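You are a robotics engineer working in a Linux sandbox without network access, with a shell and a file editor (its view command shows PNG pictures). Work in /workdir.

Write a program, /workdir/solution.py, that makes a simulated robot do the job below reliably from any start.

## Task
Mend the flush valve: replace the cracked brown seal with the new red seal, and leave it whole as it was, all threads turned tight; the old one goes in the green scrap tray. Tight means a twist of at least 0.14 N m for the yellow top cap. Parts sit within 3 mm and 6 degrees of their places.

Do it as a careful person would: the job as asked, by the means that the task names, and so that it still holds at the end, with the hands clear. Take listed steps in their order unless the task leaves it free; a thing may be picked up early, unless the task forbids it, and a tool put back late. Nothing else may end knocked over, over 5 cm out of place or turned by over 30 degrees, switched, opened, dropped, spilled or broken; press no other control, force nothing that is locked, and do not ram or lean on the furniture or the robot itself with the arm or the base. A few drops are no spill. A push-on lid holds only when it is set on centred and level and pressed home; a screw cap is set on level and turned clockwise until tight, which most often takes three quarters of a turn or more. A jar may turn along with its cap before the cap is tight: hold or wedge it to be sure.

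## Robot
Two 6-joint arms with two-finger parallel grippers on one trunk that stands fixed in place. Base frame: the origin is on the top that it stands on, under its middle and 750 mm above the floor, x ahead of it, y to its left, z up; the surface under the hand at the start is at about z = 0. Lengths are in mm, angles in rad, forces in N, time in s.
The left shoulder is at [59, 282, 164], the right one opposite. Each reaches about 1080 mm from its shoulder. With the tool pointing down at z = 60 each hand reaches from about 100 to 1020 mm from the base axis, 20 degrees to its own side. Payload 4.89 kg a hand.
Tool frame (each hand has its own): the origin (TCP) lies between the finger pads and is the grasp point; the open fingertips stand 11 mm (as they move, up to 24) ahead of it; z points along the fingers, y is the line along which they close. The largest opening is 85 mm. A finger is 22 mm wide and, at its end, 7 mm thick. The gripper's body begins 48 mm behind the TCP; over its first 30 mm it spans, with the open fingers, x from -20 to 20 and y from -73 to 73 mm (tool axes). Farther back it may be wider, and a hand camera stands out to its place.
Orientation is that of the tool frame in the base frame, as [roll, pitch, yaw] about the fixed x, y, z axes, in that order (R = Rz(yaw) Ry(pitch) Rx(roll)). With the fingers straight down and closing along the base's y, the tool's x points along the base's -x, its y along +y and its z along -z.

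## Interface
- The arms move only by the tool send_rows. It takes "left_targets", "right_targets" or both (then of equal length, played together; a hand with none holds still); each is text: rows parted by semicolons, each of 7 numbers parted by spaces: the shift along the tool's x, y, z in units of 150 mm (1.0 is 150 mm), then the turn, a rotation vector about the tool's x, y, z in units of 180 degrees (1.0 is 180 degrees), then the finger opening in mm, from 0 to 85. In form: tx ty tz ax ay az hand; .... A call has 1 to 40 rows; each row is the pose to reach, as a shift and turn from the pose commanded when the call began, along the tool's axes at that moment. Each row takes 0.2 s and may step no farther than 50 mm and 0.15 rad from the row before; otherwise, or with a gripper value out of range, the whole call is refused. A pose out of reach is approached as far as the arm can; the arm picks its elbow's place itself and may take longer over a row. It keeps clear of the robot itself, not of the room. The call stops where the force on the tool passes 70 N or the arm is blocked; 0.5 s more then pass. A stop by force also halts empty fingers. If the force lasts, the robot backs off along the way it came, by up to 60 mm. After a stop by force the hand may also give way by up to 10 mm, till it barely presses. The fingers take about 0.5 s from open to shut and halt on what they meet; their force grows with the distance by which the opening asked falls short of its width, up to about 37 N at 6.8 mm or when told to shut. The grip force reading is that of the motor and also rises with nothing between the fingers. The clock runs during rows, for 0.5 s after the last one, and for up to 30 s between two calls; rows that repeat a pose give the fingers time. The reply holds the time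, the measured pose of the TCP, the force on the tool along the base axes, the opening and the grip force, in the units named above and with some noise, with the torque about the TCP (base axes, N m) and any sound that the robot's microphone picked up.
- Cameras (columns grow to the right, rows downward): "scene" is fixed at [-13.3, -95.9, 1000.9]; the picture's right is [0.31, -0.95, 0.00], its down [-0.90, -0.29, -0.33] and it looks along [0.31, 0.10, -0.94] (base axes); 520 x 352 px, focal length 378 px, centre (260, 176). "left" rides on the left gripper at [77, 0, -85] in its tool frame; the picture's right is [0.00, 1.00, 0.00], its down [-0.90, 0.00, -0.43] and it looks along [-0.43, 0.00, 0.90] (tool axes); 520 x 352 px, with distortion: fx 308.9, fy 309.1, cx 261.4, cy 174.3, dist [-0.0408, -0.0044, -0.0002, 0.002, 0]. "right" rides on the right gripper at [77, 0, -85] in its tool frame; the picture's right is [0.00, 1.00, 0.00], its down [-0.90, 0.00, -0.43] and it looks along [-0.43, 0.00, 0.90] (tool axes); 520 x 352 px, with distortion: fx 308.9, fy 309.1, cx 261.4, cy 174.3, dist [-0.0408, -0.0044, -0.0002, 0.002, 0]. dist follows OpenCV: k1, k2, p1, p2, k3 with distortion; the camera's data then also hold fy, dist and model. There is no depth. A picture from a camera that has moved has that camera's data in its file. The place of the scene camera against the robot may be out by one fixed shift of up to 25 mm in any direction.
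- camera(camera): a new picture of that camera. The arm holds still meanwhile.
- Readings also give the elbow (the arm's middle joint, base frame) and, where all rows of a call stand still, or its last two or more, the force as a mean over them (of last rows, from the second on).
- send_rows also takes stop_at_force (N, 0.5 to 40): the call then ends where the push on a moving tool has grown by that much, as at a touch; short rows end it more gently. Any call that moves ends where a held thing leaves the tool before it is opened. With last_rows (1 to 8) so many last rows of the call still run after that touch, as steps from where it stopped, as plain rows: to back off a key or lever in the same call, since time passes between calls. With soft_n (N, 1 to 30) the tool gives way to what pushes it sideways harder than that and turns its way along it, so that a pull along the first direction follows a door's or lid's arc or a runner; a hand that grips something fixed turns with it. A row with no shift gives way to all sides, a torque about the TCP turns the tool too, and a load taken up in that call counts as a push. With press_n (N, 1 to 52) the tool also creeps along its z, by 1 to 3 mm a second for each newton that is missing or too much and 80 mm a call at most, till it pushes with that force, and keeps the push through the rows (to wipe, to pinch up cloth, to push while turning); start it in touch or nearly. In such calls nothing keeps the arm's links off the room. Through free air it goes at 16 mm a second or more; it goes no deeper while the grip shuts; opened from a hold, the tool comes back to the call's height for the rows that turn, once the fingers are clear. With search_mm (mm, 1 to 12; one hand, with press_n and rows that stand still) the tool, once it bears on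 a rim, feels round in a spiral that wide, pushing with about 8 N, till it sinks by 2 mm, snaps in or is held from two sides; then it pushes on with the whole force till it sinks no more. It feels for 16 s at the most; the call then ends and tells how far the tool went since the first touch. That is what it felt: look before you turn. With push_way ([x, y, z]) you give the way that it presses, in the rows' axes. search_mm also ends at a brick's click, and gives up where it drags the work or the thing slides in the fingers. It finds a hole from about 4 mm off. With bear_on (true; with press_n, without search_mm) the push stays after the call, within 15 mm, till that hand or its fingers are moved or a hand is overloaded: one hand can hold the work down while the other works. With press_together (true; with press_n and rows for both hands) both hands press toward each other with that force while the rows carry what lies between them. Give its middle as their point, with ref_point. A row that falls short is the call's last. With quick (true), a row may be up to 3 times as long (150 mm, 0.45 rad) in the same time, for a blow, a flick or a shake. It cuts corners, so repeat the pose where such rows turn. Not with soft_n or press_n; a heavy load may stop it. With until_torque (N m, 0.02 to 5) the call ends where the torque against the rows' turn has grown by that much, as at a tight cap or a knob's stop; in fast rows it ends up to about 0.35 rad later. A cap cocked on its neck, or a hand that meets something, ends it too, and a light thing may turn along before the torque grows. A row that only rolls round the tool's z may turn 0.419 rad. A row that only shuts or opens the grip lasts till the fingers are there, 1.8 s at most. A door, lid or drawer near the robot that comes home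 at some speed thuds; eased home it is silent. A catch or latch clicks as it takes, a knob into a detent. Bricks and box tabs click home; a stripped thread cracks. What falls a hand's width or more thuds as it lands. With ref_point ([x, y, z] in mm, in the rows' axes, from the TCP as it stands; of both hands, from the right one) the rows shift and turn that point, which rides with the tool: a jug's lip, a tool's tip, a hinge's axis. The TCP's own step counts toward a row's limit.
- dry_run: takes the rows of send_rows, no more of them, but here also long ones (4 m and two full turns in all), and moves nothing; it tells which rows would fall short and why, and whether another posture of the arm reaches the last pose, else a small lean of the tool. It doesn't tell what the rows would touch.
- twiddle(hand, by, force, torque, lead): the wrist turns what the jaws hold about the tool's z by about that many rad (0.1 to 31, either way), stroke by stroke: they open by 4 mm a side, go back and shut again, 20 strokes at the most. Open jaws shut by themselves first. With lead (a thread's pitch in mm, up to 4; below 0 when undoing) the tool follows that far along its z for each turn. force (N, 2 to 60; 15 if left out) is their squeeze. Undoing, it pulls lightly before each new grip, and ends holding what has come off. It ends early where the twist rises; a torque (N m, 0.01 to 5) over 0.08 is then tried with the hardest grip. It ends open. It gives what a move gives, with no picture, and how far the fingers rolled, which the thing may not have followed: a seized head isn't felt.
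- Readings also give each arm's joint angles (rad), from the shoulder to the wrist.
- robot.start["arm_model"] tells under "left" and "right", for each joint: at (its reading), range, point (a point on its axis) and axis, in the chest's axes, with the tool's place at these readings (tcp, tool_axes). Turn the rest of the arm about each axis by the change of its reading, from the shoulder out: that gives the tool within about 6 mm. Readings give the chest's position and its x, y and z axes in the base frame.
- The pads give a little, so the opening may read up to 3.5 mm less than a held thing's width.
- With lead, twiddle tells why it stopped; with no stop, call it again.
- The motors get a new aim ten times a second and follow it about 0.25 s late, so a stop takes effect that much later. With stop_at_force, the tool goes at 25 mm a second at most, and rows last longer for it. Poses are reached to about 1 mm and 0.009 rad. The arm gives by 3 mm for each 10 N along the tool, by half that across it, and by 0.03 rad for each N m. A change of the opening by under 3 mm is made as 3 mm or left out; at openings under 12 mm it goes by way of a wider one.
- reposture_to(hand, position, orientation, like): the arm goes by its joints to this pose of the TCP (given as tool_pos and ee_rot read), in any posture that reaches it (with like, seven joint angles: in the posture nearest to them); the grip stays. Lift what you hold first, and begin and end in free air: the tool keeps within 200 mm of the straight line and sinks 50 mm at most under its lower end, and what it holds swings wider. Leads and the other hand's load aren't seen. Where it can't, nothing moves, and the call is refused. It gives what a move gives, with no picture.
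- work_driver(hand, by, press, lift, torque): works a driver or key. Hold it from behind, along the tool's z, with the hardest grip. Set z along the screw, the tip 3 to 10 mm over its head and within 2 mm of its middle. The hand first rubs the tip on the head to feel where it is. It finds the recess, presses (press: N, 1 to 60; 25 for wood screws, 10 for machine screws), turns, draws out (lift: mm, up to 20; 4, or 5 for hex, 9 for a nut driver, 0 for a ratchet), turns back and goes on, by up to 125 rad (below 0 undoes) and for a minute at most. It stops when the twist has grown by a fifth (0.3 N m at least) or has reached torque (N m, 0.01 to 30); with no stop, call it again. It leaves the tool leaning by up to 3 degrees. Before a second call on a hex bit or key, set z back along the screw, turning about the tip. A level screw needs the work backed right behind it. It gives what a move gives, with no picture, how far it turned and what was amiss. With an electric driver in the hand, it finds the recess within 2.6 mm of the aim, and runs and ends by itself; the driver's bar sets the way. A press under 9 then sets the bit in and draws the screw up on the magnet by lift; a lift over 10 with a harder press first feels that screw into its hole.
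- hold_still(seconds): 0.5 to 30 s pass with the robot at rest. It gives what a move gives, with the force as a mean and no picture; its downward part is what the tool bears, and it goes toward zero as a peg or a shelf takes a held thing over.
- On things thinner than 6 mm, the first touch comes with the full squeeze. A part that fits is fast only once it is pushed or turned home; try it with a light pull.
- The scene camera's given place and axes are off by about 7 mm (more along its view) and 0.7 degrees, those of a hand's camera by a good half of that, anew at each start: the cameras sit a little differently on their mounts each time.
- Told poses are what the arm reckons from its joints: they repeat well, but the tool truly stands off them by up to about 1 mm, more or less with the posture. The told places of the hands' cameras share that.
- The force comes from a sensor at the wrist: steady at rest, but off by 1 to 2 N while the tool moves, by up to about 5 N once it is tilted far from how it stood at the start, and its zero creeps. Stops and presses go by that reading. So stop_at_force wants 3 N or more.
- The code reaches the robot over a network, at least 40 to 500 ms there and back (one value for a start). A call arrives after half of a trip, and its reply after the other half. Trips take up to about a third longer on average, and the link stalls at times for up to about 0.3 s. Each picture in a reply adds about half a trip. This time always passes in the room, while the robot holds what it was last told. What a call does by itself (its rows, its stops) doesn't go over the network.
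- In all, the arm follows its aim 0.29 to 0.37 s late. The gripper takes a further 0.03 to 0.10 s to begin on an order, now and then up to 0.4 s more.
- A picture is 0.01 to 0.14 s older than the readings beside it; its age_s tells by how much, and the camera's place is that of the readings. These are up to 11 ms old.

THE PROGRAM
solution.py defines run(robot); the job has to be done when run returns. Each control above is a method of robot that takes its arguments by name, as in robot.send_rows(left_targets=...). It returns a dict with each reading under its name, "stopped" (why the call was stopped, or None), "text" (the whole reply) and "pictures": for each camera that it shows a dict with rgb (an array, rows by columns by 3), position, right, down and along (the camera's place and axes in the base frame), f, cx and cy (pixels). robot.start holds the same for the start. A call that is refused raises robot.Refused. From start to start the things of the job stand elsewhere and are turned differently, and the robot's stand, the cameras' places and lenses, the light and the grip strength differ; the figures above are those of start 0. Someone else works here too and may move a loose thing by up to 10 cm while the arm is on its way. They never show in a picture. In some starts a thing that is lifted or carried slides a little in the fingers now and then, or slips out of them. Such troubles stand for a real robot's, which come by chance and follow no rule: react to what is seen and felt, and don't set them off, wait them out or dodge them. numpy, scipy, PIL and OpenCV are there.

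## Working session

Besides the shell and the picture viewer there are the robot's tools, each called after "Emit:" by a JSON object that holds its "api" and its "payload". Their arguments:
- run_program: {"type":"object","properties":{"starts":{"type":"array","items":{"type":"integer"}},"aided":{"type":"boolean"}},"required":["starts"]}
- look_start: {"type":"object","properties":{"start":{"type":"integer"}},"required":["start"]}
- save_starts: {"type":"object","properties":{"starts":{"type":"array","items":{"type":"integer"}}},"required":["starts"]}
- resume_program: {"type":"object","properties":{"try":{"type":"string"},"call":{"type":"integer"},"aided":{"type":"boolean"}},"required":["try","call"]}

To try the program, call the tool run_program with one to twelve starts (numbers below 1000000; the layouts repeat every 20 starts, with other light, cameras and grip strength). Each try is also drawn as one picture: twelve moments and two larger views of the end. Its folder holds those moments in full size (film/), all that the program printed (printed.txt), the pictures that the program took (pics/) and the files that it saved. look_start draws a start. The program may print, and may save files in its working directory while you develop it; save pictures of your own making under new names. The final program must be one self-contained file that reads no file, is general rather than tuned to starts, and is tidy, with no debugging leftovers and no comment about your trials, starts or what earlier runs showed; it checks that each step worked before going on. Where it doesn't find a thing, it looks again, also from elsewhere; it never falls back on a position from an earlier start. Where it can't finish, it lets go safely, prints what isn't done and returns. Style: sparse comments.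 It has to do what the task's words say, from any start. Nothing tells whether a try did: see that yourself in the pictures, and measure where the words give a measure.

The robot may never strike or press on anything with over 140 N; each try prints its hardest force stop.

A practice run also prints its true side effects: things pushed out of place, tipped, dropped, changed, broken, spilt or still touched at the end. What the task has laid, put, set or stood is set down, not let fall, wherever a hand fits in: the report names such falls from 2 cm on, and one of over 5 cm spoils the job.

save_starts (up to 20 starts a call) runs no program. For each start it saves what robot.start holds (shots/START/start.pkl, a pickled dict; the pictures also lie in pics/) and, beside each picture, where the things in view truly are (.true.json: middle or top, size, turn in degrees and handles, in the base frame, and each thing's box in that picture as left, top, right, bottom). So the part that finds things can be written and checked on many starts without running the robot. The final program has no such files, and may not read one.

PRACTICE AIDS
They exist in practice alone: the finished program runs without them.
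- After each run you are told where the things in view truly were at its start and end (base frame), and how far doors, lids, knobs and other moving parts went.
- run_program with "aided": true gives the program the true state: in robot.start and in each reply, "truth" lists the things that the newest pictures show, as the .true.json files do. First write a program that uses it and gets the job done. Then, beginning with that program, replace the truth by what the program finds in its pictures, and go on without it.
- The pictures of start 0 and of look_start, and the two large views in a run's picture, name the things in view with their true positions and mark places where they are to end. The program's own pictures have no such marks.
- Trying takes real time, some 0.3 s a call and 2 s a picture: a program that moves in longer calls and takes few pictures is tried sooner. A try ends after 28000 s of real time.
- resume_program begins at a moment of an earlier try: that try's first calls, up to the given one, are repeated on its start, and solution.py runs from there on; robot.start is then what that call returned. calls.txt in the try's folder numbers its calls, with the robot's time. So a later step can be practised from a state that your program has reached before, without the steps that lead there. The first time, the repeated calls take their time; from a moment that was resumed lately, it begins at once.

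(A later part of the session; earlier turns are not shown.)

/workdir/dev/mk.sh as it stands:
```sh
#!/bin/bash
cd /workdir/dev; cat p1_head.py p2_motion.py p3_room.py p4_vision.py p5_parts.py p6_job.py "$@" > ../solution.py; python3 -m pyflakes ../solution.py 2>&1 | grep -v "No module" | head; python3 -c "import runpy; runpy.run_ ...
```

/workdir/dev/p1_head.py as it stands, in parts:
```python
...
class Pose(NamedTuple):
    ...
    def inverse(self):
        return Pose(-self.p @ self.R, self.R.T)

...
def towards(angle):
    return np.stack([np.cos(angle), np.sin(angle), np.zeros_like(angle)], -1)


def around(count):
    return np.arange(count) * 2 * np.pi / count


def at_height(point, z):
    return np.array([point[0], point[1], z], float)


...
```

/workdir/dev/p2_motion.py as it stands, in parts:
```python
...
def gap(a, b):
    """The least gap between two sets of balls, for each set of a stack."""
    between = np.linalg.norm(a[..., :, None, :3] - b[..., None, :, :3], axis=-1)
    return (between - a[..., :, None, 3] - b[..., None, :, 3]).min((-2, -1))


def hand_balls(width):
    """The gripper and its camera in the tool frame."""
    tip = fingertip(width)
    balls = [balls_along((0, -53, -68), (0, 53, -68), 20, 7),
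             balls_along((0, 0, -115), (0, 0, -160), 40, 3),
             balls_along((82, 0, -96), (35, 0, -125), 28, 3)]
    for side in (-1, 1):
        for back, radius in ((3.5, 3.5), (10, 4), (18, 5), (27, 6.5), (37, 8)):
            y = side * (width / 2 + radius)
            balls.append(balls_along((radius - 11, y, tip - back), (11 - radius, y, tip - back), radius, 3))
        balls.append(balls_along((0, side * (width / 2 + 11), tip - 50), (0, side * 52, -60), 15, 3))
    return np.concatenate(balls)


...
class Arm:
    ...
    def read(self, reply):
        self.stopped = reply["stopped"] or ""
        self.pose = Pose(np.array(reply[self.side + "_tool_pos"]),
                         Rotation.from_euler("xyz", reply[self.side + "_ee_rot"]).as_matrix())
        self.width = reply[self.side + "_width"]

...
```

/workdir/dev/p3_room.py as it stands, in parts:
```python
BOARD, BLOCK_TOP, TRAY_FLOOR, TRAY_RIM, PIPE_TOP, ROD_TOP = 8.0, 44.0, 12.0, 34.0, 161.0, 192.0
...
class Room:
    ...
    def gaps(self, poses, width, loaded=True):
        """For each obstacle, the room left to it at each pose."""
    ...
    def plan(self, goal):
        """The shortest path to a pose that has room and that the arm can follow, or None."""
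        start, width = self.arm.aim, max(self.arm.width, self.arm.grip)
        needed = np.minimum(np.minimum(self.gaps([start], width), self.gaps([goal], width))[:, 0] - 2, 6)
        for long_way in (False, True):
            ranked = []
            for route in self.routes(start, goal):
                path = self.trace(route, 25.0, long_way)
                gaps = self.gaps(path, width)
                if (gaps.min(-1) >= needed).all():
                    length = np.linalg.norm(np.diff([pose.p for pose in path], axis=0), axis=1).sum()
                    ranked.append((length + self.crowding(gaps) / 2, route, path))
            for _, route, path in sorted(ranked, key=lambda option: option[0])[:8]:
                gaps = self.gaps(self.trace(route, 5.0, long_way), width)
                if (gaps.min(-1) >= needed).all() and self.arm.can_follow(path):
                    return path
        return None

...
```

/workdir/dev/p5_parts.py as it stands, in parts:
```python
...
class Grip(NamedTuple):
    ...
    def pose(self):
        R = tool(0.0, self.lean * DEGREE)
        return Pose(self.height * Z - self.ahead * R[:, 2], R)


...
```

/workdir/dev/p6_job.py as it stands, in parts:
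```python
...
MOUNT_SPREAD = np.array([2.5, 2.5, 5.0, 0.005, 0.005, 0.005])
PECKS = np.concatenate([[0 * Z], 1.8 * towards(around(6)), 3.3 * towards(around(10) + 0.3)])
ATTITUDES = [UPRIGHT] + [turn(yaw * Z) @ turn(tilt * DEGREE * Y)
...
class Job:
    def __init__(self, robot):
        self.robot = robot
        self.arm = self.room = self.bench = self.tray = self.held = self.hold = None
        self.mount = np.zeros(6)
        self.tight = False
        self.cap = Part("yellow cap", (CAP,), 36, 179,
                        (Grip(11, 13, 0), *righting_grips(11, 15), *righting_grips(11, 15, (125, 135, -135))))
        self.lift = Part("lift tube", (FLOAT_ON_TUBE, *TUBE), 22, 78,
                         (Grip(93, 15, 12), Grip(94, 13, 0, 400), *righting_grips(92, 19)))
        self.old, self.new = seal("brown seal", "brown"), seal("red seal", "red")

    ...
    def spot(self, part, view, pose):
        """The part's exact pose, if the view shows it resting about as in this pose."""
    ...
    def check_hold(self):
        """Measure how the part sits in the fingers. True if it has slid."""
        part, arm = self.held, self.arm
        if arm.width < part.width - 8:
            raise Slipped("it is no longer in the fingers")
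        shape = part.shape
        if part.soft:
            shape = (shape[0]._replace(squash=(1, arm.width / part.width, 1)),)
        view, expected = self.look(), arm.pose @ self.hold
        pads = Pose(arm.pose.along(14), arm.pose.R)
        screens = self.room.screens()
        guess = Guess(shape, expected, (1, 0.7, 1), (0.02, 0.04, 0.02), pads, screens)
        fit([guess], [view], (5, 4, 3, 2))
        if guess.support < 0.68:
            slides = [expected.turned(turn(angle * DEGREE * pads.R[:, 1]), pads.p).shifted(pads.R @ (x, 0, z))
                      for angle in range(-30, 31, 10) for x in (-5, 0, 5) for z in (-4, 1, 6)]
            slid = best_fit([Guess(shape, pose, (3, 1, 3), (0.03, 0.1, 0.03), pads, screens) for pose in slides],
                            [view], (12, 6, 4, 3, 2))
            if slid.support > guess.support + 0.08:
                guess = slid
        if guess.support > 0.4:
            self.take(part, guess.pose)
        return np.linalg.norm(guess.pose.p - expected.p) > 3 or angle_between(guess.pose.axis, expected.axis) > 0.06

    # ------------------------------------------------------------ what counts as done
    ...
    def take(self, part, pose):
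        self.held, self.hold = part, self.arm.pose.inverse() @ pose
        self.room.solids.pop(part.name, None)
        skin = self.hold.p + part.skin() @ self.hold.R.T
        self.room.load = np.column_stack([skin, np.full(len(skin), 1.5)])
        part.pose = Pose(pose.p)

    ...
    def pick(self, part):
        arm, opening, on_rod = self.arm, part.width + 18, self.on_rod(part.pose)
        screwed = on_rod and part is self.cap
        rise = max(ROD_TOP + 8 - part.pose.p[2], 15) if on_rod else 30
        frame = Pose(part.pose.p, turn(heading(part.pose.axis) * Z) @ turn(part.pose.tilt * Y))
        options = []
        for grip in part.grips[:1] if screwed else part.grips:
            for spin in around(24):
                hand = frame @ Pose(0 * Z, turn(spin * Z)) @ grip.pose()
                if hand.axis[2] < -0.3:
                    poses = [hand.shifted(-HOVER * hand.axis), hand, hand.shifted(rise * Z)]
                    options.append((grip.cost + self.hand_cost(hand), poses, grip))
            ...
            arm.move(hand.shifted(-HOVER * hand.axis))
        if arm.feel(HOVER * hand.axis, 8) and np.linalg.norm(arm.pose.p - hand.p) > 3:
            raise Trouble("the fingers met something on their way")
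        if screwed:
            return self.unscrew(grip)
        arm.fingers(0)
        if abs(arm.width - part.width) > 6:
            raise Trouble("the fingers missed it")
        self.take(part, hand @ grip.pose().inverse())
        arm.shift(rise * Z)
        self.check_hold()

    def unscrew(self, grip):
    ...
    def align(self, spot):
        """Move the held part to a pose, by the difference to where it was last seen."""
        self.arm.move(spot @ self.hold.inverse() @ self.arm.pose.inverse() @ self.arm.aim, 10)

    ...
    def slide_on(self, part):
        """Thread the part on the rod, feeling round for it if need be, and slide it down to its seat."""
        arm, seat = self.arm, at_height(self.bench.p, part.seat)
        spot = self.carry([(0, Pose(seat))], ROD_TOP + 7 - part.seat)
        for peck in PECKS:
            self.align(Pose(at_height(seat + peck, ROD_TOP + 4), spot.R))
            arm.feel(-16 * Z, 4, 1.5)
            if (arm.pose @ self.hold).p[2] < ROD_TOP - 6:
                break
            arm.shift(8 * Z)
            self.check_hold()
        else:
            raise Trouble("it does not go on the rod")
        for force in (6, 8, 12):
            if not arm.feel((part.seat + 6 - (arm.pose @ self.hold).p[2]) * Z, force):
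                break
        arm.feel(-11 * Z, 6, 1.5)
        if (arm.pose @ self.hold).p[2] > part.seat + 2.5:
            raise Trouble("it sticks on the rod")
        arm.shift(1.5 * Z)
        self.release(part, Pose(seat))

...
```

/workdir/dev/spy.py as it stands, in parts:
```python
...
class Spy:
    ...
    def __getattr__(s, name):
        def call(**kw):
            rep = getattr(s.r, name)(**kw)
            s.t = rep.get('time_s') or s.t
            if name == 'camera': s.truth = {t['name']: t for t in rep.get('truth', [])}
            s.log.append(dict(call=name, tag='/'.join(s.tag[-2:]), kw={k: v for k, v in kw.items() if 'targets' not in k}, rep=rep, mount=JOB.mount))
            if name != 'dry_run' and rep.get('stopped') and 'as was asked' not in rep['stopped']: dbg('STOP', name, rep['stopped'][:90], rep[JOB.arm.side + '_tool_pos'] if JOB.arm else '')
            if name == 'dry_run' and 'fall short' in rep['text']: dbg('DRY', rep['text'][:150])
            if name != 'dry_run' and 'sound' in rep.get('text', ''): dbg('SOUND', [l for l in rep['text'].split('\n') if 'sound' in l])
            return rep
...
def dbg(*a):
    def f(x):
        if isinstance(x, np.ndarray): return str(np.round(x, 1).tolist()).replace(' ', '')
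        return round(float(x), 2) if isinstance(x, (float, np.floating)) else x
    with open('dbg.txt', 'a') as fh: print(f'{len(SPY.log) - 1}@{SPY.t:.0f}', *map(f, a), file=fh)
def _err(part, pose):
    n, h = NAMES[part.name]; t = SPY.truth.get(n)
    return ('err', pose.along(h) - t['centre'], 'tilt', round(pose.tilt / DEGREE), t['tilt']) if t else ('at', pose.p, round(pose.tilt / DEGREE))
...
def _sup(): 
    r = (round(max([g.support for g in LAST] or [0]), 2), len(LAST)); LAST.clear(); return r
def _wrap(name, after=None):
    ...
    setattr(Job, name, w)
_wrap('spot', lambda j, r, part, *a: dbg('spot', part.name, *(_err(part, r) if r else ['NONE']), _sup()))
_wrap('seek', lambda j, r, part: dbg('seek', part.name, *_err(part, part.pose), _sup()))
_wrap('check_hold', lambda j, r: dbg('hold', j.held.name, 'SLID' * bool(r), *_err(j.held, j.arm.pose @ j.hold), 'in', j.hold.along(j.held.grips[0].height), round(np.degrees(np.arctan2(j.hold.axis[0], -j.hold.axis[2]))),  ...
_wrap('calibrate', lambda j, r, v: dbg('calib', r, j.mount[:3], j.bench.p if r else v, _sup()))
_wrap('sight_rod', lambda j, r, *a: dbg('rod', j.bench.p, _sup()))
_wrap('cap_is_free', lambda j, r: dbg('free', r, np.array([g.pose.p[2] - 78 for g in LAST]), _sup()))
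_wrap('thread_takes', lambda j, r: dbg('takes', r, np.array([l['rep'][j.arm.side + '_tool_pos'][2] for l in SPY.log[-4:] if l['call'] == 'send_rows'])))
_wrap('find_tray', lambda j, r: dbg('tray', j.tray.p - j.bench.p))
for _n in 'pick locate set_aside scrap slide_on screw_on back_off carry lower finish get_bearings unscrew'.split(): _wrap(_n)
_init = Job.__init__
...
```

```bash
cd /workdir/dev; cat > ed.py <<'E'
def sub(f,*pairs):
    s=open('/workdir/dev/'+f).read()
    for a,b in zip(pairs[::2],pairs[1::2]):
        assert s.count(a)==1,(f,s.count(a),a)
        s=s.replace(a,b)
    open('/workdir/dev/'+f,'w').write(s)
def cut(f,a,b,new):
    s=open('/workdir/dev/'+f).read(); i=s.index(a); j=s.index(b,i) if b else len(s)
    open('/workdir/dev/'+f,'w').write(s[:i]+new+s[j:])
E
python3 - <<'E'
from ed import *
cut('p2_motion.py',"    between = np.linalg.norm(a","\n\ndef hand_balls",'''    p, q = a[..., :3], np.swapaxes(b[..., :3], -1, -2)
    squares = (p * p).sum(-1, keepdims=True) + (q * q).sum(-2, keepdims=True) - 2 * p @ q
    return ((np.sqrt(np.abs(squares)) - b[..., None, :, 3]).min(-1) - a[..., 3]).min(-1)
''')
sub('p3_room.py',"        needed = np.minimum(np.minimum(self.gaps([start], width), self.gaps([goal], width))[:, 0] - 2, 6)\n",
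"        at_ends = np.minimum(self.gaps([start], width), self.gaps([goal], width))[:, 0]\n        needed = np.minimum(np.minimum(at_ends / 2, at_ends - 2), 6)\n")
sub('p6_job.py',"rise = max(ROD_TOP + 8 - part.pose.p[2], 15)","rise = max(ROD_TOP + 9 - part.pose.p[2], 15)",
"        if guess.support < 0.68:\n","        if guess.support < 0.82 * self.firm_support:\n",
"""        self.take(part, hand @ grip.pose().inverse())
        arm.shift""","""        self.take(part, hand @ grip.pose().inverse())
        self.firm_support = 0.6
        self.check_hold()
        arm.shift""",
"            self.take(part, guess.pose)\n","            self.take(part, guess.pose)\n            self.firm_support = max(guess.support, 0.65)\n",
"        self.tight = False\n        self.cap","        self.tight, self.firm_support = False, 0.6\n        self.cap",
"PECKS = np.concatenate([[0 * Z], 1.8 * towards(around(6)), 3.3 * towards(around(10) + 0.3)])",
"PECKS = np.concatenate([[0 * Z], 1.7 * towards(np.radians([0, 180, 60, 240, 120, 300])), 3.2 * towards(around(10))])",
"self.align(Pose(at_height(seat + peck, ROD_TOP + 4), spot.R))","self.align(Pose(at_height(seat + arm.aim.R @ peck, ROD_TOP + 4), spot.R))",
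)
sub('spy.py',"r = (round(max([g.support for g in LAST] or [0]), 2), len(LAST))","r = f'{max([g.support for g in LAST] or [0]):.2f}/{len(LAST)}'",
"_wrap('spot', lambda j, r, part, *a: dbg(","_wrap('spot', lambda j, r, part, *a: (r is None or np.abs(_err(part, r)[1]).max() > 2.2) and dbg(",
"_wrap('sight_rod', lambda j, r, *a: dbg('rod', j.bench.p, _sup()))\n","",
"_wrap('find_tray', lambda j, r: dbg('tray', j.tray.p - j.bench.p))\n","",
"dbg('hold', j.held.name,","(r or 'slide_on' in ''.join(SPY.tag[-3:]) or 'screw_on' in ''.join(SPY.tag[-3:]) or len(LAST) > 1) and dbg('hold', SPY.tag[-2], j.held.name[:3],",
"and 'as was asked' not in rep['stopped']","and 'as was asked' not in rep['stopped'] and 'rose to the torque' not in rep['stopped']",
)
E
./mk.sh spy.py; cat > rep.sh <<'E'
#!/bin/bash
cd /workdir/runs; n=$(ls | sed 's/_.*//' | sort -n | tail -1); for d in ${1:-$n}_start*; do echo "== $d"; cut -c1-${2:-170} $d/dbg.txt; done
E
chmod +x rep.sh
```

```text
(no output)
```

Emit:
{"api": "run_program", "payload": {"starts": [6,8,2,19], "aided": true}}

```text
start 6: the program ran to its end; ended at 716 s after 234 calls; force stops 0; side effects: none; picture: runs/012_start6/film.png
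truly, at the start (base frame, mm): new red seal middle [225.0, -145.0, 25.0], turned -90.0 degrees; grey lift tube middle [255.0, 45.0, 128.0], turned -90.0 degrees; blue float middle [255.0, 45.0, 141.0], turned -90.0 degrees; yellow top cap middle [255.0, 45.0, 190.0], turned -90.0 degrees; cracked brown seal middle [255.0, 45.0, 75.0], turned -90.0 degrees; valve scrap top [240.0, 210.0, 12.0], turned -90.0 degrees; flush valve leaflet middle [543.0, -21.0, 133.0], turned -88.0 degrees; pale blue wash basin middle [530.0, -537.0, 50.0], turned -90.0 degrees; small orange t-shirt middle [529.0, -546.0, 36.0], its own corners (two of the hem, then the upper outer ends) [[615.0, -532.0, 6.0], [537.0, -550.0, 5.0], [481.0, -447.0, 5.0], [586.0, -620.0, 5.0]], the middle of its top edge [439.0, -518.0, 6.0], 21% lying open; flush valve body middle [255.0, 26.0, 103.0], turned -90.0 degrees; green scrap tray middle [240.0, 210.0, 21.0], turned -90.0 degrees
truly, at the end (base frame, mm): new red seal middle [253.0, 44.0, 75.0], turned -60.0 degrees; grey lift tube middle [253.0, 44.0, 128.0], turned -135.0 degrees; blue float middle [254.0, 43.0, 141.0], turned -134.0 degrees; yellow top cap middle [254.0, 44.0, 190.0], turned 73.0 degrees; cracked brown seal middle [237.0, 207.0, 15.0], turned -165.0 degrees; valve scrap top [240.0, 210.0, 12.0], turned -90.0 degrees; green scrap tray middle [240.0, 210.0, 21.0], turned -90.0 degrees; small orange t-shirt middle [529.0, -546.0, 36.0], its own corners (two of the hem, then the upper outer ends) [[615.0, -532.0, 6.0], [537.0, -550.0, 5.0], [481.0, -447.0, 5.0], [586.0, -620.0, 5.0]], the middle of its top edge [439.0, -518.0, 6.0], 21% lying open; pale blue wash basin middle [530.0, -537.0, 50.0], turned -90.0 degrees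; flush valve body middle [254.0, 25.0, 103.0], turned -89.0 degrees
The valve has its new seal and is tight; the old seal is in the scrap tray.

start 8: the program ran to its end; ended at 606 s after 225 calls; force stops 0; side effects: none; picture: runs/012_start8/film.png
truly, at the start (base frame, mm): new red seal middle [225.0, -145.0, 25.0], turned -90.0 degrees; grey lift tube middle [255.0, 45.0, 128.0], turned -90.0 degrees; blue float middle [255.0, 45.0, 141.0], turned -90.0 degrees; yellow top cap middle [255.0, 45.0, 190.0], turned -90.0 degrees; cracked brown seal middle [255.0, 45.0, 75.0], turned -90.0 degrees; valve scrap top [240.0, 210.0, 12.0], turned -90.0 degrees; flush valve leaflet middle [544.0, -11.0, 133.0], turned -89.0 degrees; pale blue wash basin middle [530.0, -537.0, 50.0], turned -90.0 degrees; small orange t-shirt middle [529.0, -546.0, 36.0], its own corners (two of the hem, then the upper outer ends) [[615.0, -532.0, 6.0], [537.0, -550.0, 5.0], [481.0, -447.0, 5.0], [586.0, -620.0, 5.0]], the middle of its top edge [439.0, -518.0, 6.0], 21% lying open; green scrap tray middle [240.0, 210.0, 21.0], turned -90.0 degrees; flush valve body middle [255.0, 26.0, 103.0], turned -90.0 degrees; valve repair board middle [285.0, 35.0, 31.0], turned -90.0 degrees
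truly, at the end (base frame, mm): new red seal middle [254.0, 46.0, 75.0], turned -16.0 degrees; grey lift tube middle [254.0, 46.0, 128.0], turned -150.0 degrees; blue float middle [253.0, 46.0, 141.0], turned -150.0 degrees; yellow top cap middle [254.0, 45.0, 190.0], turned -97.0 degrees; cracked brown seal middle [237.0, 209.0, 15.0], turned -150.0 degrees; valve scrap top [240.0, 210.0, 12.0], turned -90.0 degrees; green scrap tray middle [240.0, 210.0, 21.0], turned -90.0 degrees; small orange t-shirt middle [529.0, -546.0, 36.0], its own corners (two of the hem, then the upper outer ends) [[615.0, -532.0, 6.0], [537.0, -550.0, 5.0], [481.0, -447.0, 5.0], [586.0, -620.0, 5.0]], the middle of its top edge [439.0, -518.0, 6.0], 21% lying open; pale blue wash basin middle [530.0, -537.0, 50.0], turned -90.0 degrees; flush valve body middle [254.0, 26.0, 103.0], turned -89.0 degrees
The valve has its new seal and is tight; the old seal is in the scrap tray.

start 2: the program ran to its end; ended at 848 s after 240 calls; force stops 0; side effects: none; picture: runs/012_start2/film.png
truly, at the start (base frame, mm): new red seal middle [225.0, 5.0, 25.0], turned -90.0 degrees; grey lift tube middle [255.0, 195.0, 128.0], turned -90.0 degrees; blue float middle [255.0, 195.0, 141.0], turned -90.0 degrees; yellow top cap middle [255.0, 195.0, 190.0], turned -90.0 degrees; cracked brown seal middle [255.0, 195.0, 75.0], turned -90.0 degrees; valve scrap top [240.0, 360.0, 12.0], turned -90.0 degrees; small orange t-shirt middle [529.0, -396.0, 36.0], its own corners (two of the hem, then the upper outer ends) [[615.0, -382.0, 6.0], [537.0, -400.0, 5.0], [481.0, -297.0, 5.0], [586.0, -470.0, 5.0]], the middle of its top edge [439.0, -368.0, 6.0], 21% lying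 open; pale blue wash basin middle [530.0, -387.0, 50.0], turned -90.0 degrees; flush valve body middle [255.0, 176.0, 103.0], turned -90.0 degrees; green scrap tray middle [240.0, 360.0, 21.0], turned -90.0 degrees; valve repair board middle [285.0, 185.0, 31.0], turned -90.0 degrees; flush valve leaflet middle [541.0, 170.0, 133.0], turned -92.0 degrees
truly, at the end (base frame, mm): new red seal middle [253.0, 194.0, 75.0], turned -44.0 degrees; grey lift tube middle [253.0, 194.0, 128.0], turned -89.0 degrees; blue float middle [253.0, 194.0, 141.0], turned -88.0 degrees; yellow top cap middle [254.0, 194.0, 190.0], turned 113.0 degrees; cracked brown seal middle [236.0, 357.0, 15.0], turned -165.0 degrees; valve scrap top [240.0, 359.0, 12.0], turned -90.0 degrees; green scrap tray middle [240.0, 359.0, 21.0], turned -90.0 degrees; clothes peg middle [282.0, -628.0, 110.0], turned -89.0 degrees; small orange t-shirt middle [529.0, -396.0, 36.0], its own corners (two of the hem, then the upper outer ends) [[615.0, -382.0, 6.0], [537.0, -400.0, 5.0], [481.0, -297.0, 5.0], [586.0, -470.0, 5.0]], the middle of its top edge [439.0, -368.0, 6.0], 21% lying open; pale blue wash basin middle [530.0, -387.0, 50.0], turned -90.0 degrees; flush valve body middle [254.0, 175.0, 103.0], turned -89.0 degrees; valve repair board middle [284.0, 185.0, 31.0], turned -90.0 degrees; flush valve leaflet middle [541.0, 170.0, 133.0], turned -92.0 degrees; clothes peg jaw middle [283.0, -716.0, 110.0], turned to -0.0 degrees (shut 0.0, open 18.0); clothes peg middle [294.0, -717.0, 110.0], turned -98.0 degrees; clothes peg middle [257.0, -719.0, 110.0], turned -81.0 degrees
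truly, parts that move: clothes peg jaw turns from 0 (shut) to 18 (open) degrees: -0 at the start, -0 to -0 on the way, -0 at the end
The valve has its new seal and is tight; the old seal is in the scrap tray.

start 19: the program ran to its end; ended at 668 s after 348 calls; force stops 0; side effects: none; picture: runs/012_start19/film.png
truly, at the start (base frame, mm): new red seal middle [125.0, -145.0, 25.0], turned -90.0 degrees; grey lift tube middle [155.0, 45.0, 128.0], turned -90.0 degrees; blue float middle [155.0, 45.0, 141.0], turned -90.0 degrees; yellow top cap middle [155.0, 45.0, 190.0], turned -90.0 degrees; cracked brown seal middle [155.0, 45.0, 75.0], turned -90.0 degrees; valve scrap top [140.0, 210.0, 12.0], turned -90.0 degrees; flush valve leaflet middle [431.0, -14.0, 133.0], turned -89.0 degrees; pale blue wash basin middle [430.0, -537.0, 50.0], turned -90.0 degrees; small orange t-shirt middle [429.0, -546.0, 36.0], its own corners (two of the hem, then the upper outer ends) [[515.0, -532.0, 6.0], [437.0, -550.0, 5.0], [381.0, -447.0, 5.0], [486.0, -620.0, 5.0]], the middle of its top edge [339.0, -518.0, 6.0], 21% lying open
truly, at the end (base frame, mm): new red seal middle [154.0, 45.0, 75.0], turned -44.0 degrees; grey lift tube middle [153.0, 45.0, 128.0], turned -57.0 degrees; blue float middle [153.0, 44.0, 141.0], turned -57.0 degrees; yellow top cap middle [154.0, 44.0, 190.0], turned -106.0 degrees; cracked brown seal middle [136.0, 208.0, 15.0], turned -165.0 degrees; valve scrap top [140.0, 210.0, 12.0], turned -90.0 degrees; small orange t-shirt middle [429.0, -546.0, 36.0], its own corners (two of the hem, then the upper outer ends) [[515.0, -532.0, 6.0], [437.0, -550.0, 5.0], [381.0, -447.0, 5.0], [486.0, -620.0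, 5.0]], the middle of its top edge [339.0, -518.0, 6.0], 21% lying open; pale blue wash basin middle [430.0, -537.0, 50.0], turned -90.0 degrees; green scrap tray middle [140.0, 210.0, 21.0], turned -90.0 degrees; flush valve leaflet middle [431.0, -14.0, 133.0], turned -89.0 degrees
red seal: it sticks on the rod
lift tube: the part slipped out of the fingers
The valve has its new seal and is tight; the old seal is in the scrap tray.
```

```bash
/workdir/dev/rep.sh
```

```text
== 012_start19
24@39 calib True [0.7,-1.9,2.7] [154.7,44.9,0.0] 0.92/2
35@51 DRY left hand would fall short: row 5, 6, 7, 8, 9, 10, 11, 12, 13, 14, 15, 16, 17 (row 5: the arm would meet the other arm; short by 0.0 mm and 0.052 rad;
36@51 DRY left hand would fall short: row 5, 6, 7, 8, 9, 10, 11, 12, 13, 14, 15, 16, 17 (row 5: the arm would meet the other arm; short by 0.0 mm and 0.052 rad;
37@51 DRY left hand would fall short: row 5, 6, 7, 8, 9, 10, 11, 12, 13, 14, 15, 16, 17 (row 5: the arm would meet the other arm; short by 0.0 mm and 0.052 rad;
38@51 DRY left hand would fall short: row 5, 6, 7, 8, 9, 10, 11, 12, 13, 14, 15, 16, 17 (row 5: the arm would meet the other arm; short by 0.0 mm and 0.052 rad;
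39@51 DRY left hand would fall short: row 5, 6, 7, 8, 9, 10, 11, 12, 13, 14, 15, 16, 17 (row 5: the arm would meet the other arm; short by 0.0 mm and 0.052 rad;
40@51 DRY left hand would fall short: row 9, 10, 11, 12, 13, 14, 15, 16, 17, 18, 19, 20, 21, 22, 23 (row 9: the arm would meet the other arm; short by 0.0 mm an
41@51 DRY left hand would fall short: row 9, 10, 11, 12, 13, 14, 15, 16, 17, 18, 19, 20, 21, 22, 23 (row 9: the arm would meet the other arm; short by 0.0 mm an
42@51 DRY left hand would fall short: row 9, 10, 11, 12, 13, 14, 15, 16, 17, 18, 19, 20, 21, 22, 23 (row 9: the arm would meet the other arm; short by 0.0 mm an
43@51 DRY left hand would fall short: row 13, 14, 15, 16, 17, 18, 19, 20 (row 13: the arm would meet the other arm; short by 0.0 mm and 0.122 rad; no clear post
44@51 DRY left hand would fall short: row 13, 14, 15, 16, 17, 18, 19, 20 (row 13: the arm would meet the other arm; short by 0.0 mm and 0.122 rad; no clear post
45@51 DRY left hand would fall short: row 13, 14, 15, 16, 17, 18, 19, 20 (row 13: the arm would meet the other arm; short by 0.0 mm and 0.122 rad; no clear post
46@51 DRY left hand would fall short: row 13, 14, 15, 16, 17, 18, 19, 20 (row 13: the arm would meet the other arm; short by 0.0 mm and 0.122 rad; no clear post
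47@51 DRY left hand would fall short: row 13, 14, 15, 16, 17, 18, 19, 20 (row 13: the arm would meet the other arm; short by 1.0 mm and 0.14 rad; no clear postu
48@51 DRY left hand would fall short: row 13, 14, 15, 16, 17, 18, 19, 20 (row 13: the arm would meet the other arm; short by 1.0 mm and 0.14 rad; no clear postu
49@51 DRY left hand would fall short: row 13, 14, 15, 16, 17, 18, 19, 20 (row 13: the arm would meet the other arm; short by 1.0 mm and 0.14 rad; no clear postu
50@51 DRY left hand would fall short: row 13, 14, 15, 16, 17, 18, 19, 20 (row 13: the arm would meet the other arm; short by 1.0 mm and 0.14 rad; no clear postu
51@51 DRY left hand would fall short: row 6, 7, 8, 9, 10, 11, 12, 13, 14 (row 6: the arm would meet the other arm; short by 0.0 mm and 0.14 rad; no clear postur
52@51 DRY left hand would fall short: row 6, 7, 8, 9, 10, 11, 12, 13, 14 (row 6: the arm would meet the other arm; short by 0.0 mm and 0.14 rad; no clear postur
53@51 DRY left hand would fall short: row 6, 7, 8, 9, 10, 11, 12, 13, 14 (row 6: the arm would meet the other arm; short by 0.0 mm and 0.14 rad; no clear postur
54@51 DRY left hand would fall short: row 6, 7, 8, 9, 10, 11, 12, 13, 14 (row 6: the arm would meet the other arm; short by 0.0 mm and 0.14 rad; no clear postur
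55@51 DRY left hand would fall short: row 6, 7, 8, 9, 10, 11, 12, 13, 14 (row 6: the arm would meet the other arm; short by 0.0 mm and 0.14 rad; no clear postur
56@51 DRY left hand would fall short: row 9, 10, 11, 12, 13, 14, 15, 16, 17, 18, 19, 20 (row 9: the arm would meet the other arm; short by 0.0 mm and 0.087 rad;
57@51 DRY left hand would fall short: row 9, 10, 11, 12, 13, 14, 15, 16, 17, 18, 19, 20 (row 9: the arm would meet the other arm; short by 0.0 mm and 0.087 rad;
58@51 DRY left hand would fall short: row 9, 10, 11, 12, 13, 14, 15, 16, 17, 18, 19, 20 (row 9: the arm would meet the other arm; short by 0.0 mm and 0.087 rad;
59@51 DRY left hand would fall short: row 10, 11, 12, 13, 14 (row 10: the arm would meet the other arm; short by 0.0 mm and 0.105 rad; no clear posture reaches 
60@51 DRY left hand would fall short: row 10, 11, 12, 13, 14 (row 10: the arm would meet the other arm; short by 0.0 mm and 0.105 rad; no clear posture reaches 
61@51 DRY left hand would fall short: row 10, 11, 12, 13, 14 (row 10: the arm would meet the other arm; short by 0.0 mm and 0.105 rad; no clear posture reaches 
62@51 DRY left hand would fall short: row 10, 11, 12, 13, 14 (row 10: the arm would meet the other arm; short by 0.0 mm and 0.105 rad; no clear posture reaches 
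63@51 DRY left hand would fall short: row 10, 11, 12, 13, 14 (row 10: the arm would meet the other arm; short by 0.0 mm and 0.105 rad; no clear posture reaches 
64@51 DRY left hand would fall short: row 13, 14, 15, 16, 17, 18, 19, 20 (row 13: the arm would meet the other arm; short by 0.0 mm and 0.07 rad; no clear postu
65@51 DRY left hand would fall short: row 13, 14, 15, 16, 17, 18, 19, 20 (row 13: the arm would meet the other arm; short by 0.0 mm and 0.07 rad; no clear postu
66@51 DRY left hand would fall short: row 13, 14, 15, 16, 17, 18, 19, 20 (row 13: the arm would meet the other arm; short by 0.0 mm and 0.07 rad; no clear postu
67@51 DRY left hand would fall short: row 9, 10, 11, 12, 13, 14, 15, 16, 17, 18, 19, 20 (row 9: the arm would meet the other arm; short by 0.0 mm and 0.105 rad;
68@51 DRY left hand would fall short: row 9, 10, 11, 12, 13, 14, 15, 16, 17, 18, 19, 20 (row 9: the arm would meet the other arm; short by 0.0 mm and 0.105 rad;
69@51 DRY left hand would fall short: row 9, 10, 11, 12, 13, 14, 15, 16, 17, 18, 19, 20 (row 9: the arm would meet the other arm; short by 0.0 mm and 0.105 rad;
70@51 DRY left hand would fall short: row 9, 10, 11, 12, 13, 14, 15, 16, 17, 18, 19, 20 (row 9: the arm would meet the other arm; short by 0.0 mm and 0.105 rad;
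71@51 DRY left hand would fall short: row 9, 10, 11, 12, 13, 14, 15, 16, 17, 18, 19, 20 (row 9: the arm would meet the other arm; short by 0.0 mm and 0.122 rad;
72@51 DRY left hand would fall short: row 9, 10, 11, 12, 13, 14, 15, 16, 17, 18, 19, 20 (row 9: the arm would meet the other arm; short by 0.0 mm and 0.122 rad;
73@51 DRY left hand would fall short: row 9, 10, 11, 12, 13, 14, 15, 16, 17, 18, 19, 20 (row 9: the arm would meet the other arm; short by 0.0 mm and 0.122 rad;
74@51 DRY left hand would fall short: row 9, 10, 11, 12, 13, 14, 15, 16, 17, 18, 19, 20 (row 9: the arm would meet the other arm; short by 0.0 mm and 0.122 rad;
75@51 DRY left hand would fall short: row 18, 19, 20, 21, 22 (row 18: the arm would meet the other arm; short by 0.0 mm and 0.14 rad; no clear posture reaches t
76@51 DRY left hand would fall short: row 18, 19, 20, 21, 22 (row 18: the arm would meet the other arm; short by 0.0 mm and 0.14 rad; no clear posture reaches t
77@51 DRY left hand would fall short: row 18, 19, 20, 21, 22 (row 18: the arm would meet the other arm; short by 0.0 mm and 0.14 rad; no clear posture reaches t
78@51 DRY left hand would fall short: row 18, 19, 20, 21, 22 (row 18: the arm would meet the other arm; short by 0.0 mm and 0.14 rad; no clear posture reaches t
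79@51 DRY left hand would fall short: row 15, 16, 17, 18, 19, 20 (row 15: the arm would meet the other arm; short by 4.0 mm and 0.192 rad; no clear posture reac
80@51 DRY left hand would fall short: row 15, 16, 17, 18, 19, 20 (row 15: the arm would meet the other arm; short by 4.0 mm and 0.192 rad; no clear posture reac
81@51 DRY left hand would fall short: row 15, 16, 17, 18, 19, 20 (row 15: the arm would meet the other arm; short by 4.0 mm and 0.192 rad; no clear posture reac
82@51 DRY left hand would fall short: row 15, 16, 17, 18, 19, 20 (row 15: the arm would meet the other arm; short by 4.0 mm and 0.192 rad; no clear posture reac
85@68 seek red seal err [-0.1,-0.4,1.1] tilt 0 0 1.00/39
93@111 STOP twiddle it has come off its thread and is still held [155.2, 44.8, 208.3]
96@114 free False [5.6] 0.97/1
99@150 STOP twiddle it has come off its thread and is still held [154.7, 44.1, 211.4]
102@153 free False [6.3] 0.95/1
105@202 STOP twiddle it has come off its thread and is still held [154.3, 45.6, 216.5]
111@207 free True [0.8,0.8,0.8] 1.00/3
159@294 DRY left hand would fall short: row 10, 11, 12, 13, 14, 15, 16 (row 10: the arm would meet the robot's body; short by 5.0 mm and 0.035 rad; no clear postu
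160@294 DRY left hand would fall short: row 10, 11, 12, 13, 14, 15, 16 (row 10: the arm would meet the robot's body; short by 11.0 mm and 0.07 rad; no clear postu
161@294 DRY left hand would fall short: row 11, 12, 13, 14, 15, 16, 17, 18 (row 11: the arm would meet the robot's body; short by 11.0 mm and 0.087 rad; no clear 
162@294 DRY left hand would fall short: row 10, 11, 12, 13, 14, 15, 16 (row 10: the arm would meet the robot's body; short by 21.0 mm and 0.0 rad; no clear postur
163@294 DRY left hand would fall short: row 13, 14, 15, 16, 17, 18, 19 (row 13: the arm would meet the robot's body; short by 21.0 mm and 0.0 rad; no clear postur
164@294 DRY left hand would fall short: row 13, 14, 15, 16, 17, 18, 19 (row 13: the arm would meet the robot's body; short by 21.0 mm and 0.0 rad; no clear postur
165@294 DRY left hand would fall short: row 20, 21, 22, 23, 24, 25, 26, 27 (row 20: the arm would meet the robot's body; short by 8.0 mm and 0.0 rad; no clear pos
166@294 DRY left hand would fall short: row 12, 13, 14, 15, 16, 17, 18, 19 (row 12: the arm would meet the robot's body; short by 8.0 mm and 0.0 rad; no clear pos
194@340 hold carry red  err [1.5,2.9,1.3] tilt 0 0 in [3.4,0.1,9.1] -32 w 51.6 az 60 0.89/1
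198@345 hold slide_on.red red  err [1.8,2.8,1.8] tilt 0 0 in [3.6,0.1,8.9] -32 w 51.6 az 60 0.88/1
202@349 hold slide_on.red red  err [1.5,2.3,1.9] tilt 0 0 in [3.5,0.0,9.0] -32 w 51.6 az 60 0.87/1
206@354 hold slide_on.red red  err [1.9,3.2,2.0] tilt 0 1 in [3.4,-0.0,8.8] -32 w 51.6 az 60 0.87/1
210@358 hold slide_on.red red  err [2.3,2.9,2.0] tilt 0 0 in [3.5,-0.0,8.8] -32 w 51.6 az 60 0.86/1
214@362 hold slide_on.red red  err [1.9,2.4,2.2] tilt 1 0 in [3.4,0.1,8.7] -32 w 51.6 az 60 0.91/1
218@366 hold slide_on.red red  err [1.2,3.0,1.9] tilt 0 1 in [3.5,0.0,9.0] -32 w 51.6 az 60 0.86/1
222@371 hold slide_on.red red  err [1.9,2.5,2.1] tilt 0 0 in [3.5,0.1,8.8] -32 w 51.6 az 60 0.87/1
228@386 TROUBLE slide_on.red it sticks on the rod [156.9,49.2,92.9]
253@425 hold carry red  err [0.1,0.2,1.0] tilt 0 0 in [0.5,-0.0,11.9] -32 w 53.6 az 75 0.91/1
277@466 STOP send_rows stopped in row 6 (left hand): the held thing left the tool; the commanded pose is now the  [259.0, -6.5, 203.7]
277@466 TROUBLE slide_on.lif/carry the part slipped out of the fingers [259.0,-6.5,203.7]
281@470 spot lift tube NONE 0.27/2
284@474 spot lift tube NONE 0.10/2
293@486 seek lift tube err [0.1,-0.1,0.3] tilt 0 0 0.94/39
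304@509 hold carry lif  err [0.8,1.3,1.4] tilt 0 1 in [0.9,-0.1,14.0] -12 w 22.0 az 60 0.70/1
328@555 hold carry yel SLID err [-0.4,-1.4,1.0] tilt 3 2 in [2.4,0.7,6.4] 1 w 34.8 az -75 0.88/64
331@563 hold carry yel  err [-0.6,-1.2,0.4] tilt 2 2 in [2.5,0.8,6.9] -1 w 34.8 az -75 0.87/1
335@576 takes True [214.1,207.9,206.8,205.1]
348@668 END cpu 65.85
== 012_start2
24@43 calib True [2.2,0.9,-5.3] [254.3,195.9,0.0] 0.87/2
37@64 seek red seal err [-0.6,1.1,2.1] tilt 0 0 0.98/39
47@196 STOP twiddle it has come off its thread and is still held [253.3, 197.3, 216.8]
53@202 free True [0.9,0.8,0.8] 0.75/3
105@328 hold carry bro  err [2.0,-0.5,1.3] tilt 3 4 in [2.1,-0.2,11.1] -35 w 51.6 az 0 0.64/64
117@350 DRY left hand would fall short: row 26, 27, 28 (row 26: joint 6 at its end (1 is at the shoulder); short by 3.0 mm and 0.977 rad; another posture of the a
118@350 DRY left hand would fall short: row 26, 27, 28, 29, 30 (row 26: joint 6 at its end (1 is at the shoulder); short by 2.0 mm and 0.873 rad; another posture 
119@350 DRY left hand would fall short: row 26, 27, 28, 29, 30, 31, 32, 33 (row 26: joint 6 at its end (1 is at the shoulder); short by 1.0 mm and 0.419 rad; anot
120@350 DRY left hand would fall short: row 27, 28, 29, 30, 31, 32 (row 27: joint 6 at its end (1 is at the shoulder); short by 2.0 mm and 0.873 rad; another post
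121@350 DRY left hand would fall short: row 27, 28, 29, 30 (row 27: joint 6 at its end (1 is at the shoulder); short by 3.0 mm and 0.977 rad; another posture of t
122@350 DRY left hand would fall short: row 27, 28, 29, 30, 31, 32, 33, 34, 35 (row 27: joint 6 at its end (1 is at the shoulder); short by 1.0 mm and 0.419 rad; 
123@350 DRY left hand would fall short: row 25, 26, 27, 28, 29, 30, 31, 32 (row 25: joint 6 at its end (1 is at the shoulder); short by 2.0 mm and 0.419 rad; anot
124@350 DRY left hand would fall short: row 27, 28, 29, 30, 31 (row 27: joint 6 at its end (1 is at the shoulder); short by 4.0 mm and 0.96 rad; another posture o
140@394 hold carry red  err [-0.1,0.1,0.9] tilt 0 1 in [-0.3,-0.2,13.5] -31 w 53.5 az 45 0.91/1
164@444 hold carry lif  err [-0.6,1.8,0.9] tilt 1 1 in [1.0,-0.4,14.2] -12 w 22.1 az 60 0.70/1
189@499 hold carry yel  err [0.6,0.0,1.5] tilt 1 3 in [2.4,-0.1,10.1] -2 w 34.8 az -45 0.74/1
193@513 takes True [217.6,213.8,213.5,209.2]
200@597 spot yellow cap err [0.4,0.2,-2.4] tilt 0 0 0.95/2
207@690 STOP twiddle it has come off its thread and is still held [252.8, 196.6, 213.0]
210@694 free False [5.7] 0.66/1
213@731 STOP twiddle it has come off its thread and is still held [253.5, 195.9, 216.6]
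219@737 free True [0.5,0.8,1.0] 0.76/3
223@741 hold carry yel  err [0.3,-0.2,1.5] tilt 0 2 in [0.9,0.3,9.9] 1 w 35.3 az -49 0.65/1
227@756 takes True [216.7,210.5,210.2,208.1]
240@848 END cpu 55.74
== 012_start6
24@36 calib True [1.3,0.7,-10.0] [254.8,44.8,0.0] 0.85/2
37@52 seek red seal err [-0.1,-0.8,1.3] tilt 0 0 0.99/39
47@175 STOP twiddle it has come off its thread and is still held [253.5, 45.4, 218.1]
53@179 free True [0.9,0.7,0.6] 0.92/3
103@266 hold carry bro SLID err [1.0,1.6,0.9] tilt 4 4 in [2.7,0.3,12.2] -36 w 52.1 az 60 0.68/1
131@305 hold carry red  err [1.9,0.8,1.6] tilt 1 2 in [-0.3,0.5,13.2] -34 w 52.4 az 45 0.83/1
135@309 hold slide_on.red red  err [1.6,0.5,1.6] tilt 0 0 in [-0.4,0.5,13.1] -34 w 52.4 az 45 0.81/1
159@350 hold carry lif  err [0.4,-0.1,1.3] tilt 0 0 in [1.5,0.3,15.3] -12 w 21.3 az 60 0.71/1
163@354 hold slide_on.lif lif  err [-0.0,0.4,1.5] tilt 1 0 in [1.5,0.5,14.9] -12 w 21.3 az 60 0.71/1
189@401 hold carry yel  err [-0.9,0.1,-0.3] tilt 4 2 in [0.8,0.3,12.5] -2 w 35.3 az -60 0.79/1
193@414 takes True [220.1,211.7,211.5,209.5]
207@608 STOP twiddle it has come off its thread and is still held [254.2, 45.5, 216.6]
213@612 free True [0.9,0.6,0.8] 0.93/3
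217@615 hold carry yel  err [-0.2,-0.6,0.5] tilt 3 1 in [0.2,0.3,10.4] -1 w 35.7 az -70 0.69/1
221@628 takes True [217.5,210.5,210.5,208.2]
234@716 END cpu 38.69
== 012_start8
24@42 calib True [0.4,-0.8,2.5] [254.5,45.3,0.0] 0.92/2
37@63 seek red seal err [-0.6,-0.0,0.5] tilt 0 0 0.98/39
47@193 STOP twiddle it has come off its thread and is still held [253.7, 45.8, 217.4]
53@198 free True [0.9,0.8,0.7] 0.98/3
128@354 hold carry red  err [-0.1,2.2,1.1] tilt 0 0 in [1.1,0.4,10.6] -32 w 52.0 az 90 0.90/1
132@360 hold slide_on.red red  err [0.6,1.8,1.2] tilt 0 0 in [1.2,0.4,10.5] -32 w 52.0 az 90 0.88/1
136@365 hold slide_on.red red  err [0.4,2.4,0.3] tilt 0 1 in [1.3,0.2,10.5] -32 w 52.0 az 90 0.89/1
140@371 hold slide_on.red red  err [0.1,2.4,0.8] tilt 0 1 in [1.2,0.4,10.6] -32 w 52.0 az 90 0.89/1
144@376 hold slide_on.red red  err [0.7,1.7,0.8] tilt 0 1 in [0.9,0.4,10.5] -32 w 52.0 az 90 0.91/1
148@382 hold slide_on.red red  err [0.4,2.6,1.1] tilt 0 1 in [1.2,0.3,10.4] -32 w 52.0 az 90 0.90/1
152@387 hold slide_on.red red  err [0.1,2.2,0.9] tilt 0 1 in [1.2,0.4,10.3] -32 w 52.0 az 91 0.91/1
156@393 hold slide_on.red red  err [0.1,2.0,0.9] tilt 0 0 in [1.2,0.2,10.4] -32 w 52.0 az 90 0.89/1
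160@399 hold slide_on.red red  err [0.9,2.2,0.5] tilt 0 1 in [1.2,0.6,10.2] -32 w 52.0 az 90 0.91/1
184@446 hold carry lif  err [-0.3,1.2,1.2] tilt 1 0 in [0.4,0.4,14.5] -12 w 21.9 az 90 0.79/1
208@498 hold carry yel  err [-0.5,-0.8,1.1] tilt 1 2 in [0.8,0.7,12.7] -3 w 35.5 az -60 0.75/1
212@513 takes True [219.6,212.9,212.9,210.5]
225@606 END cpu 45.44
```

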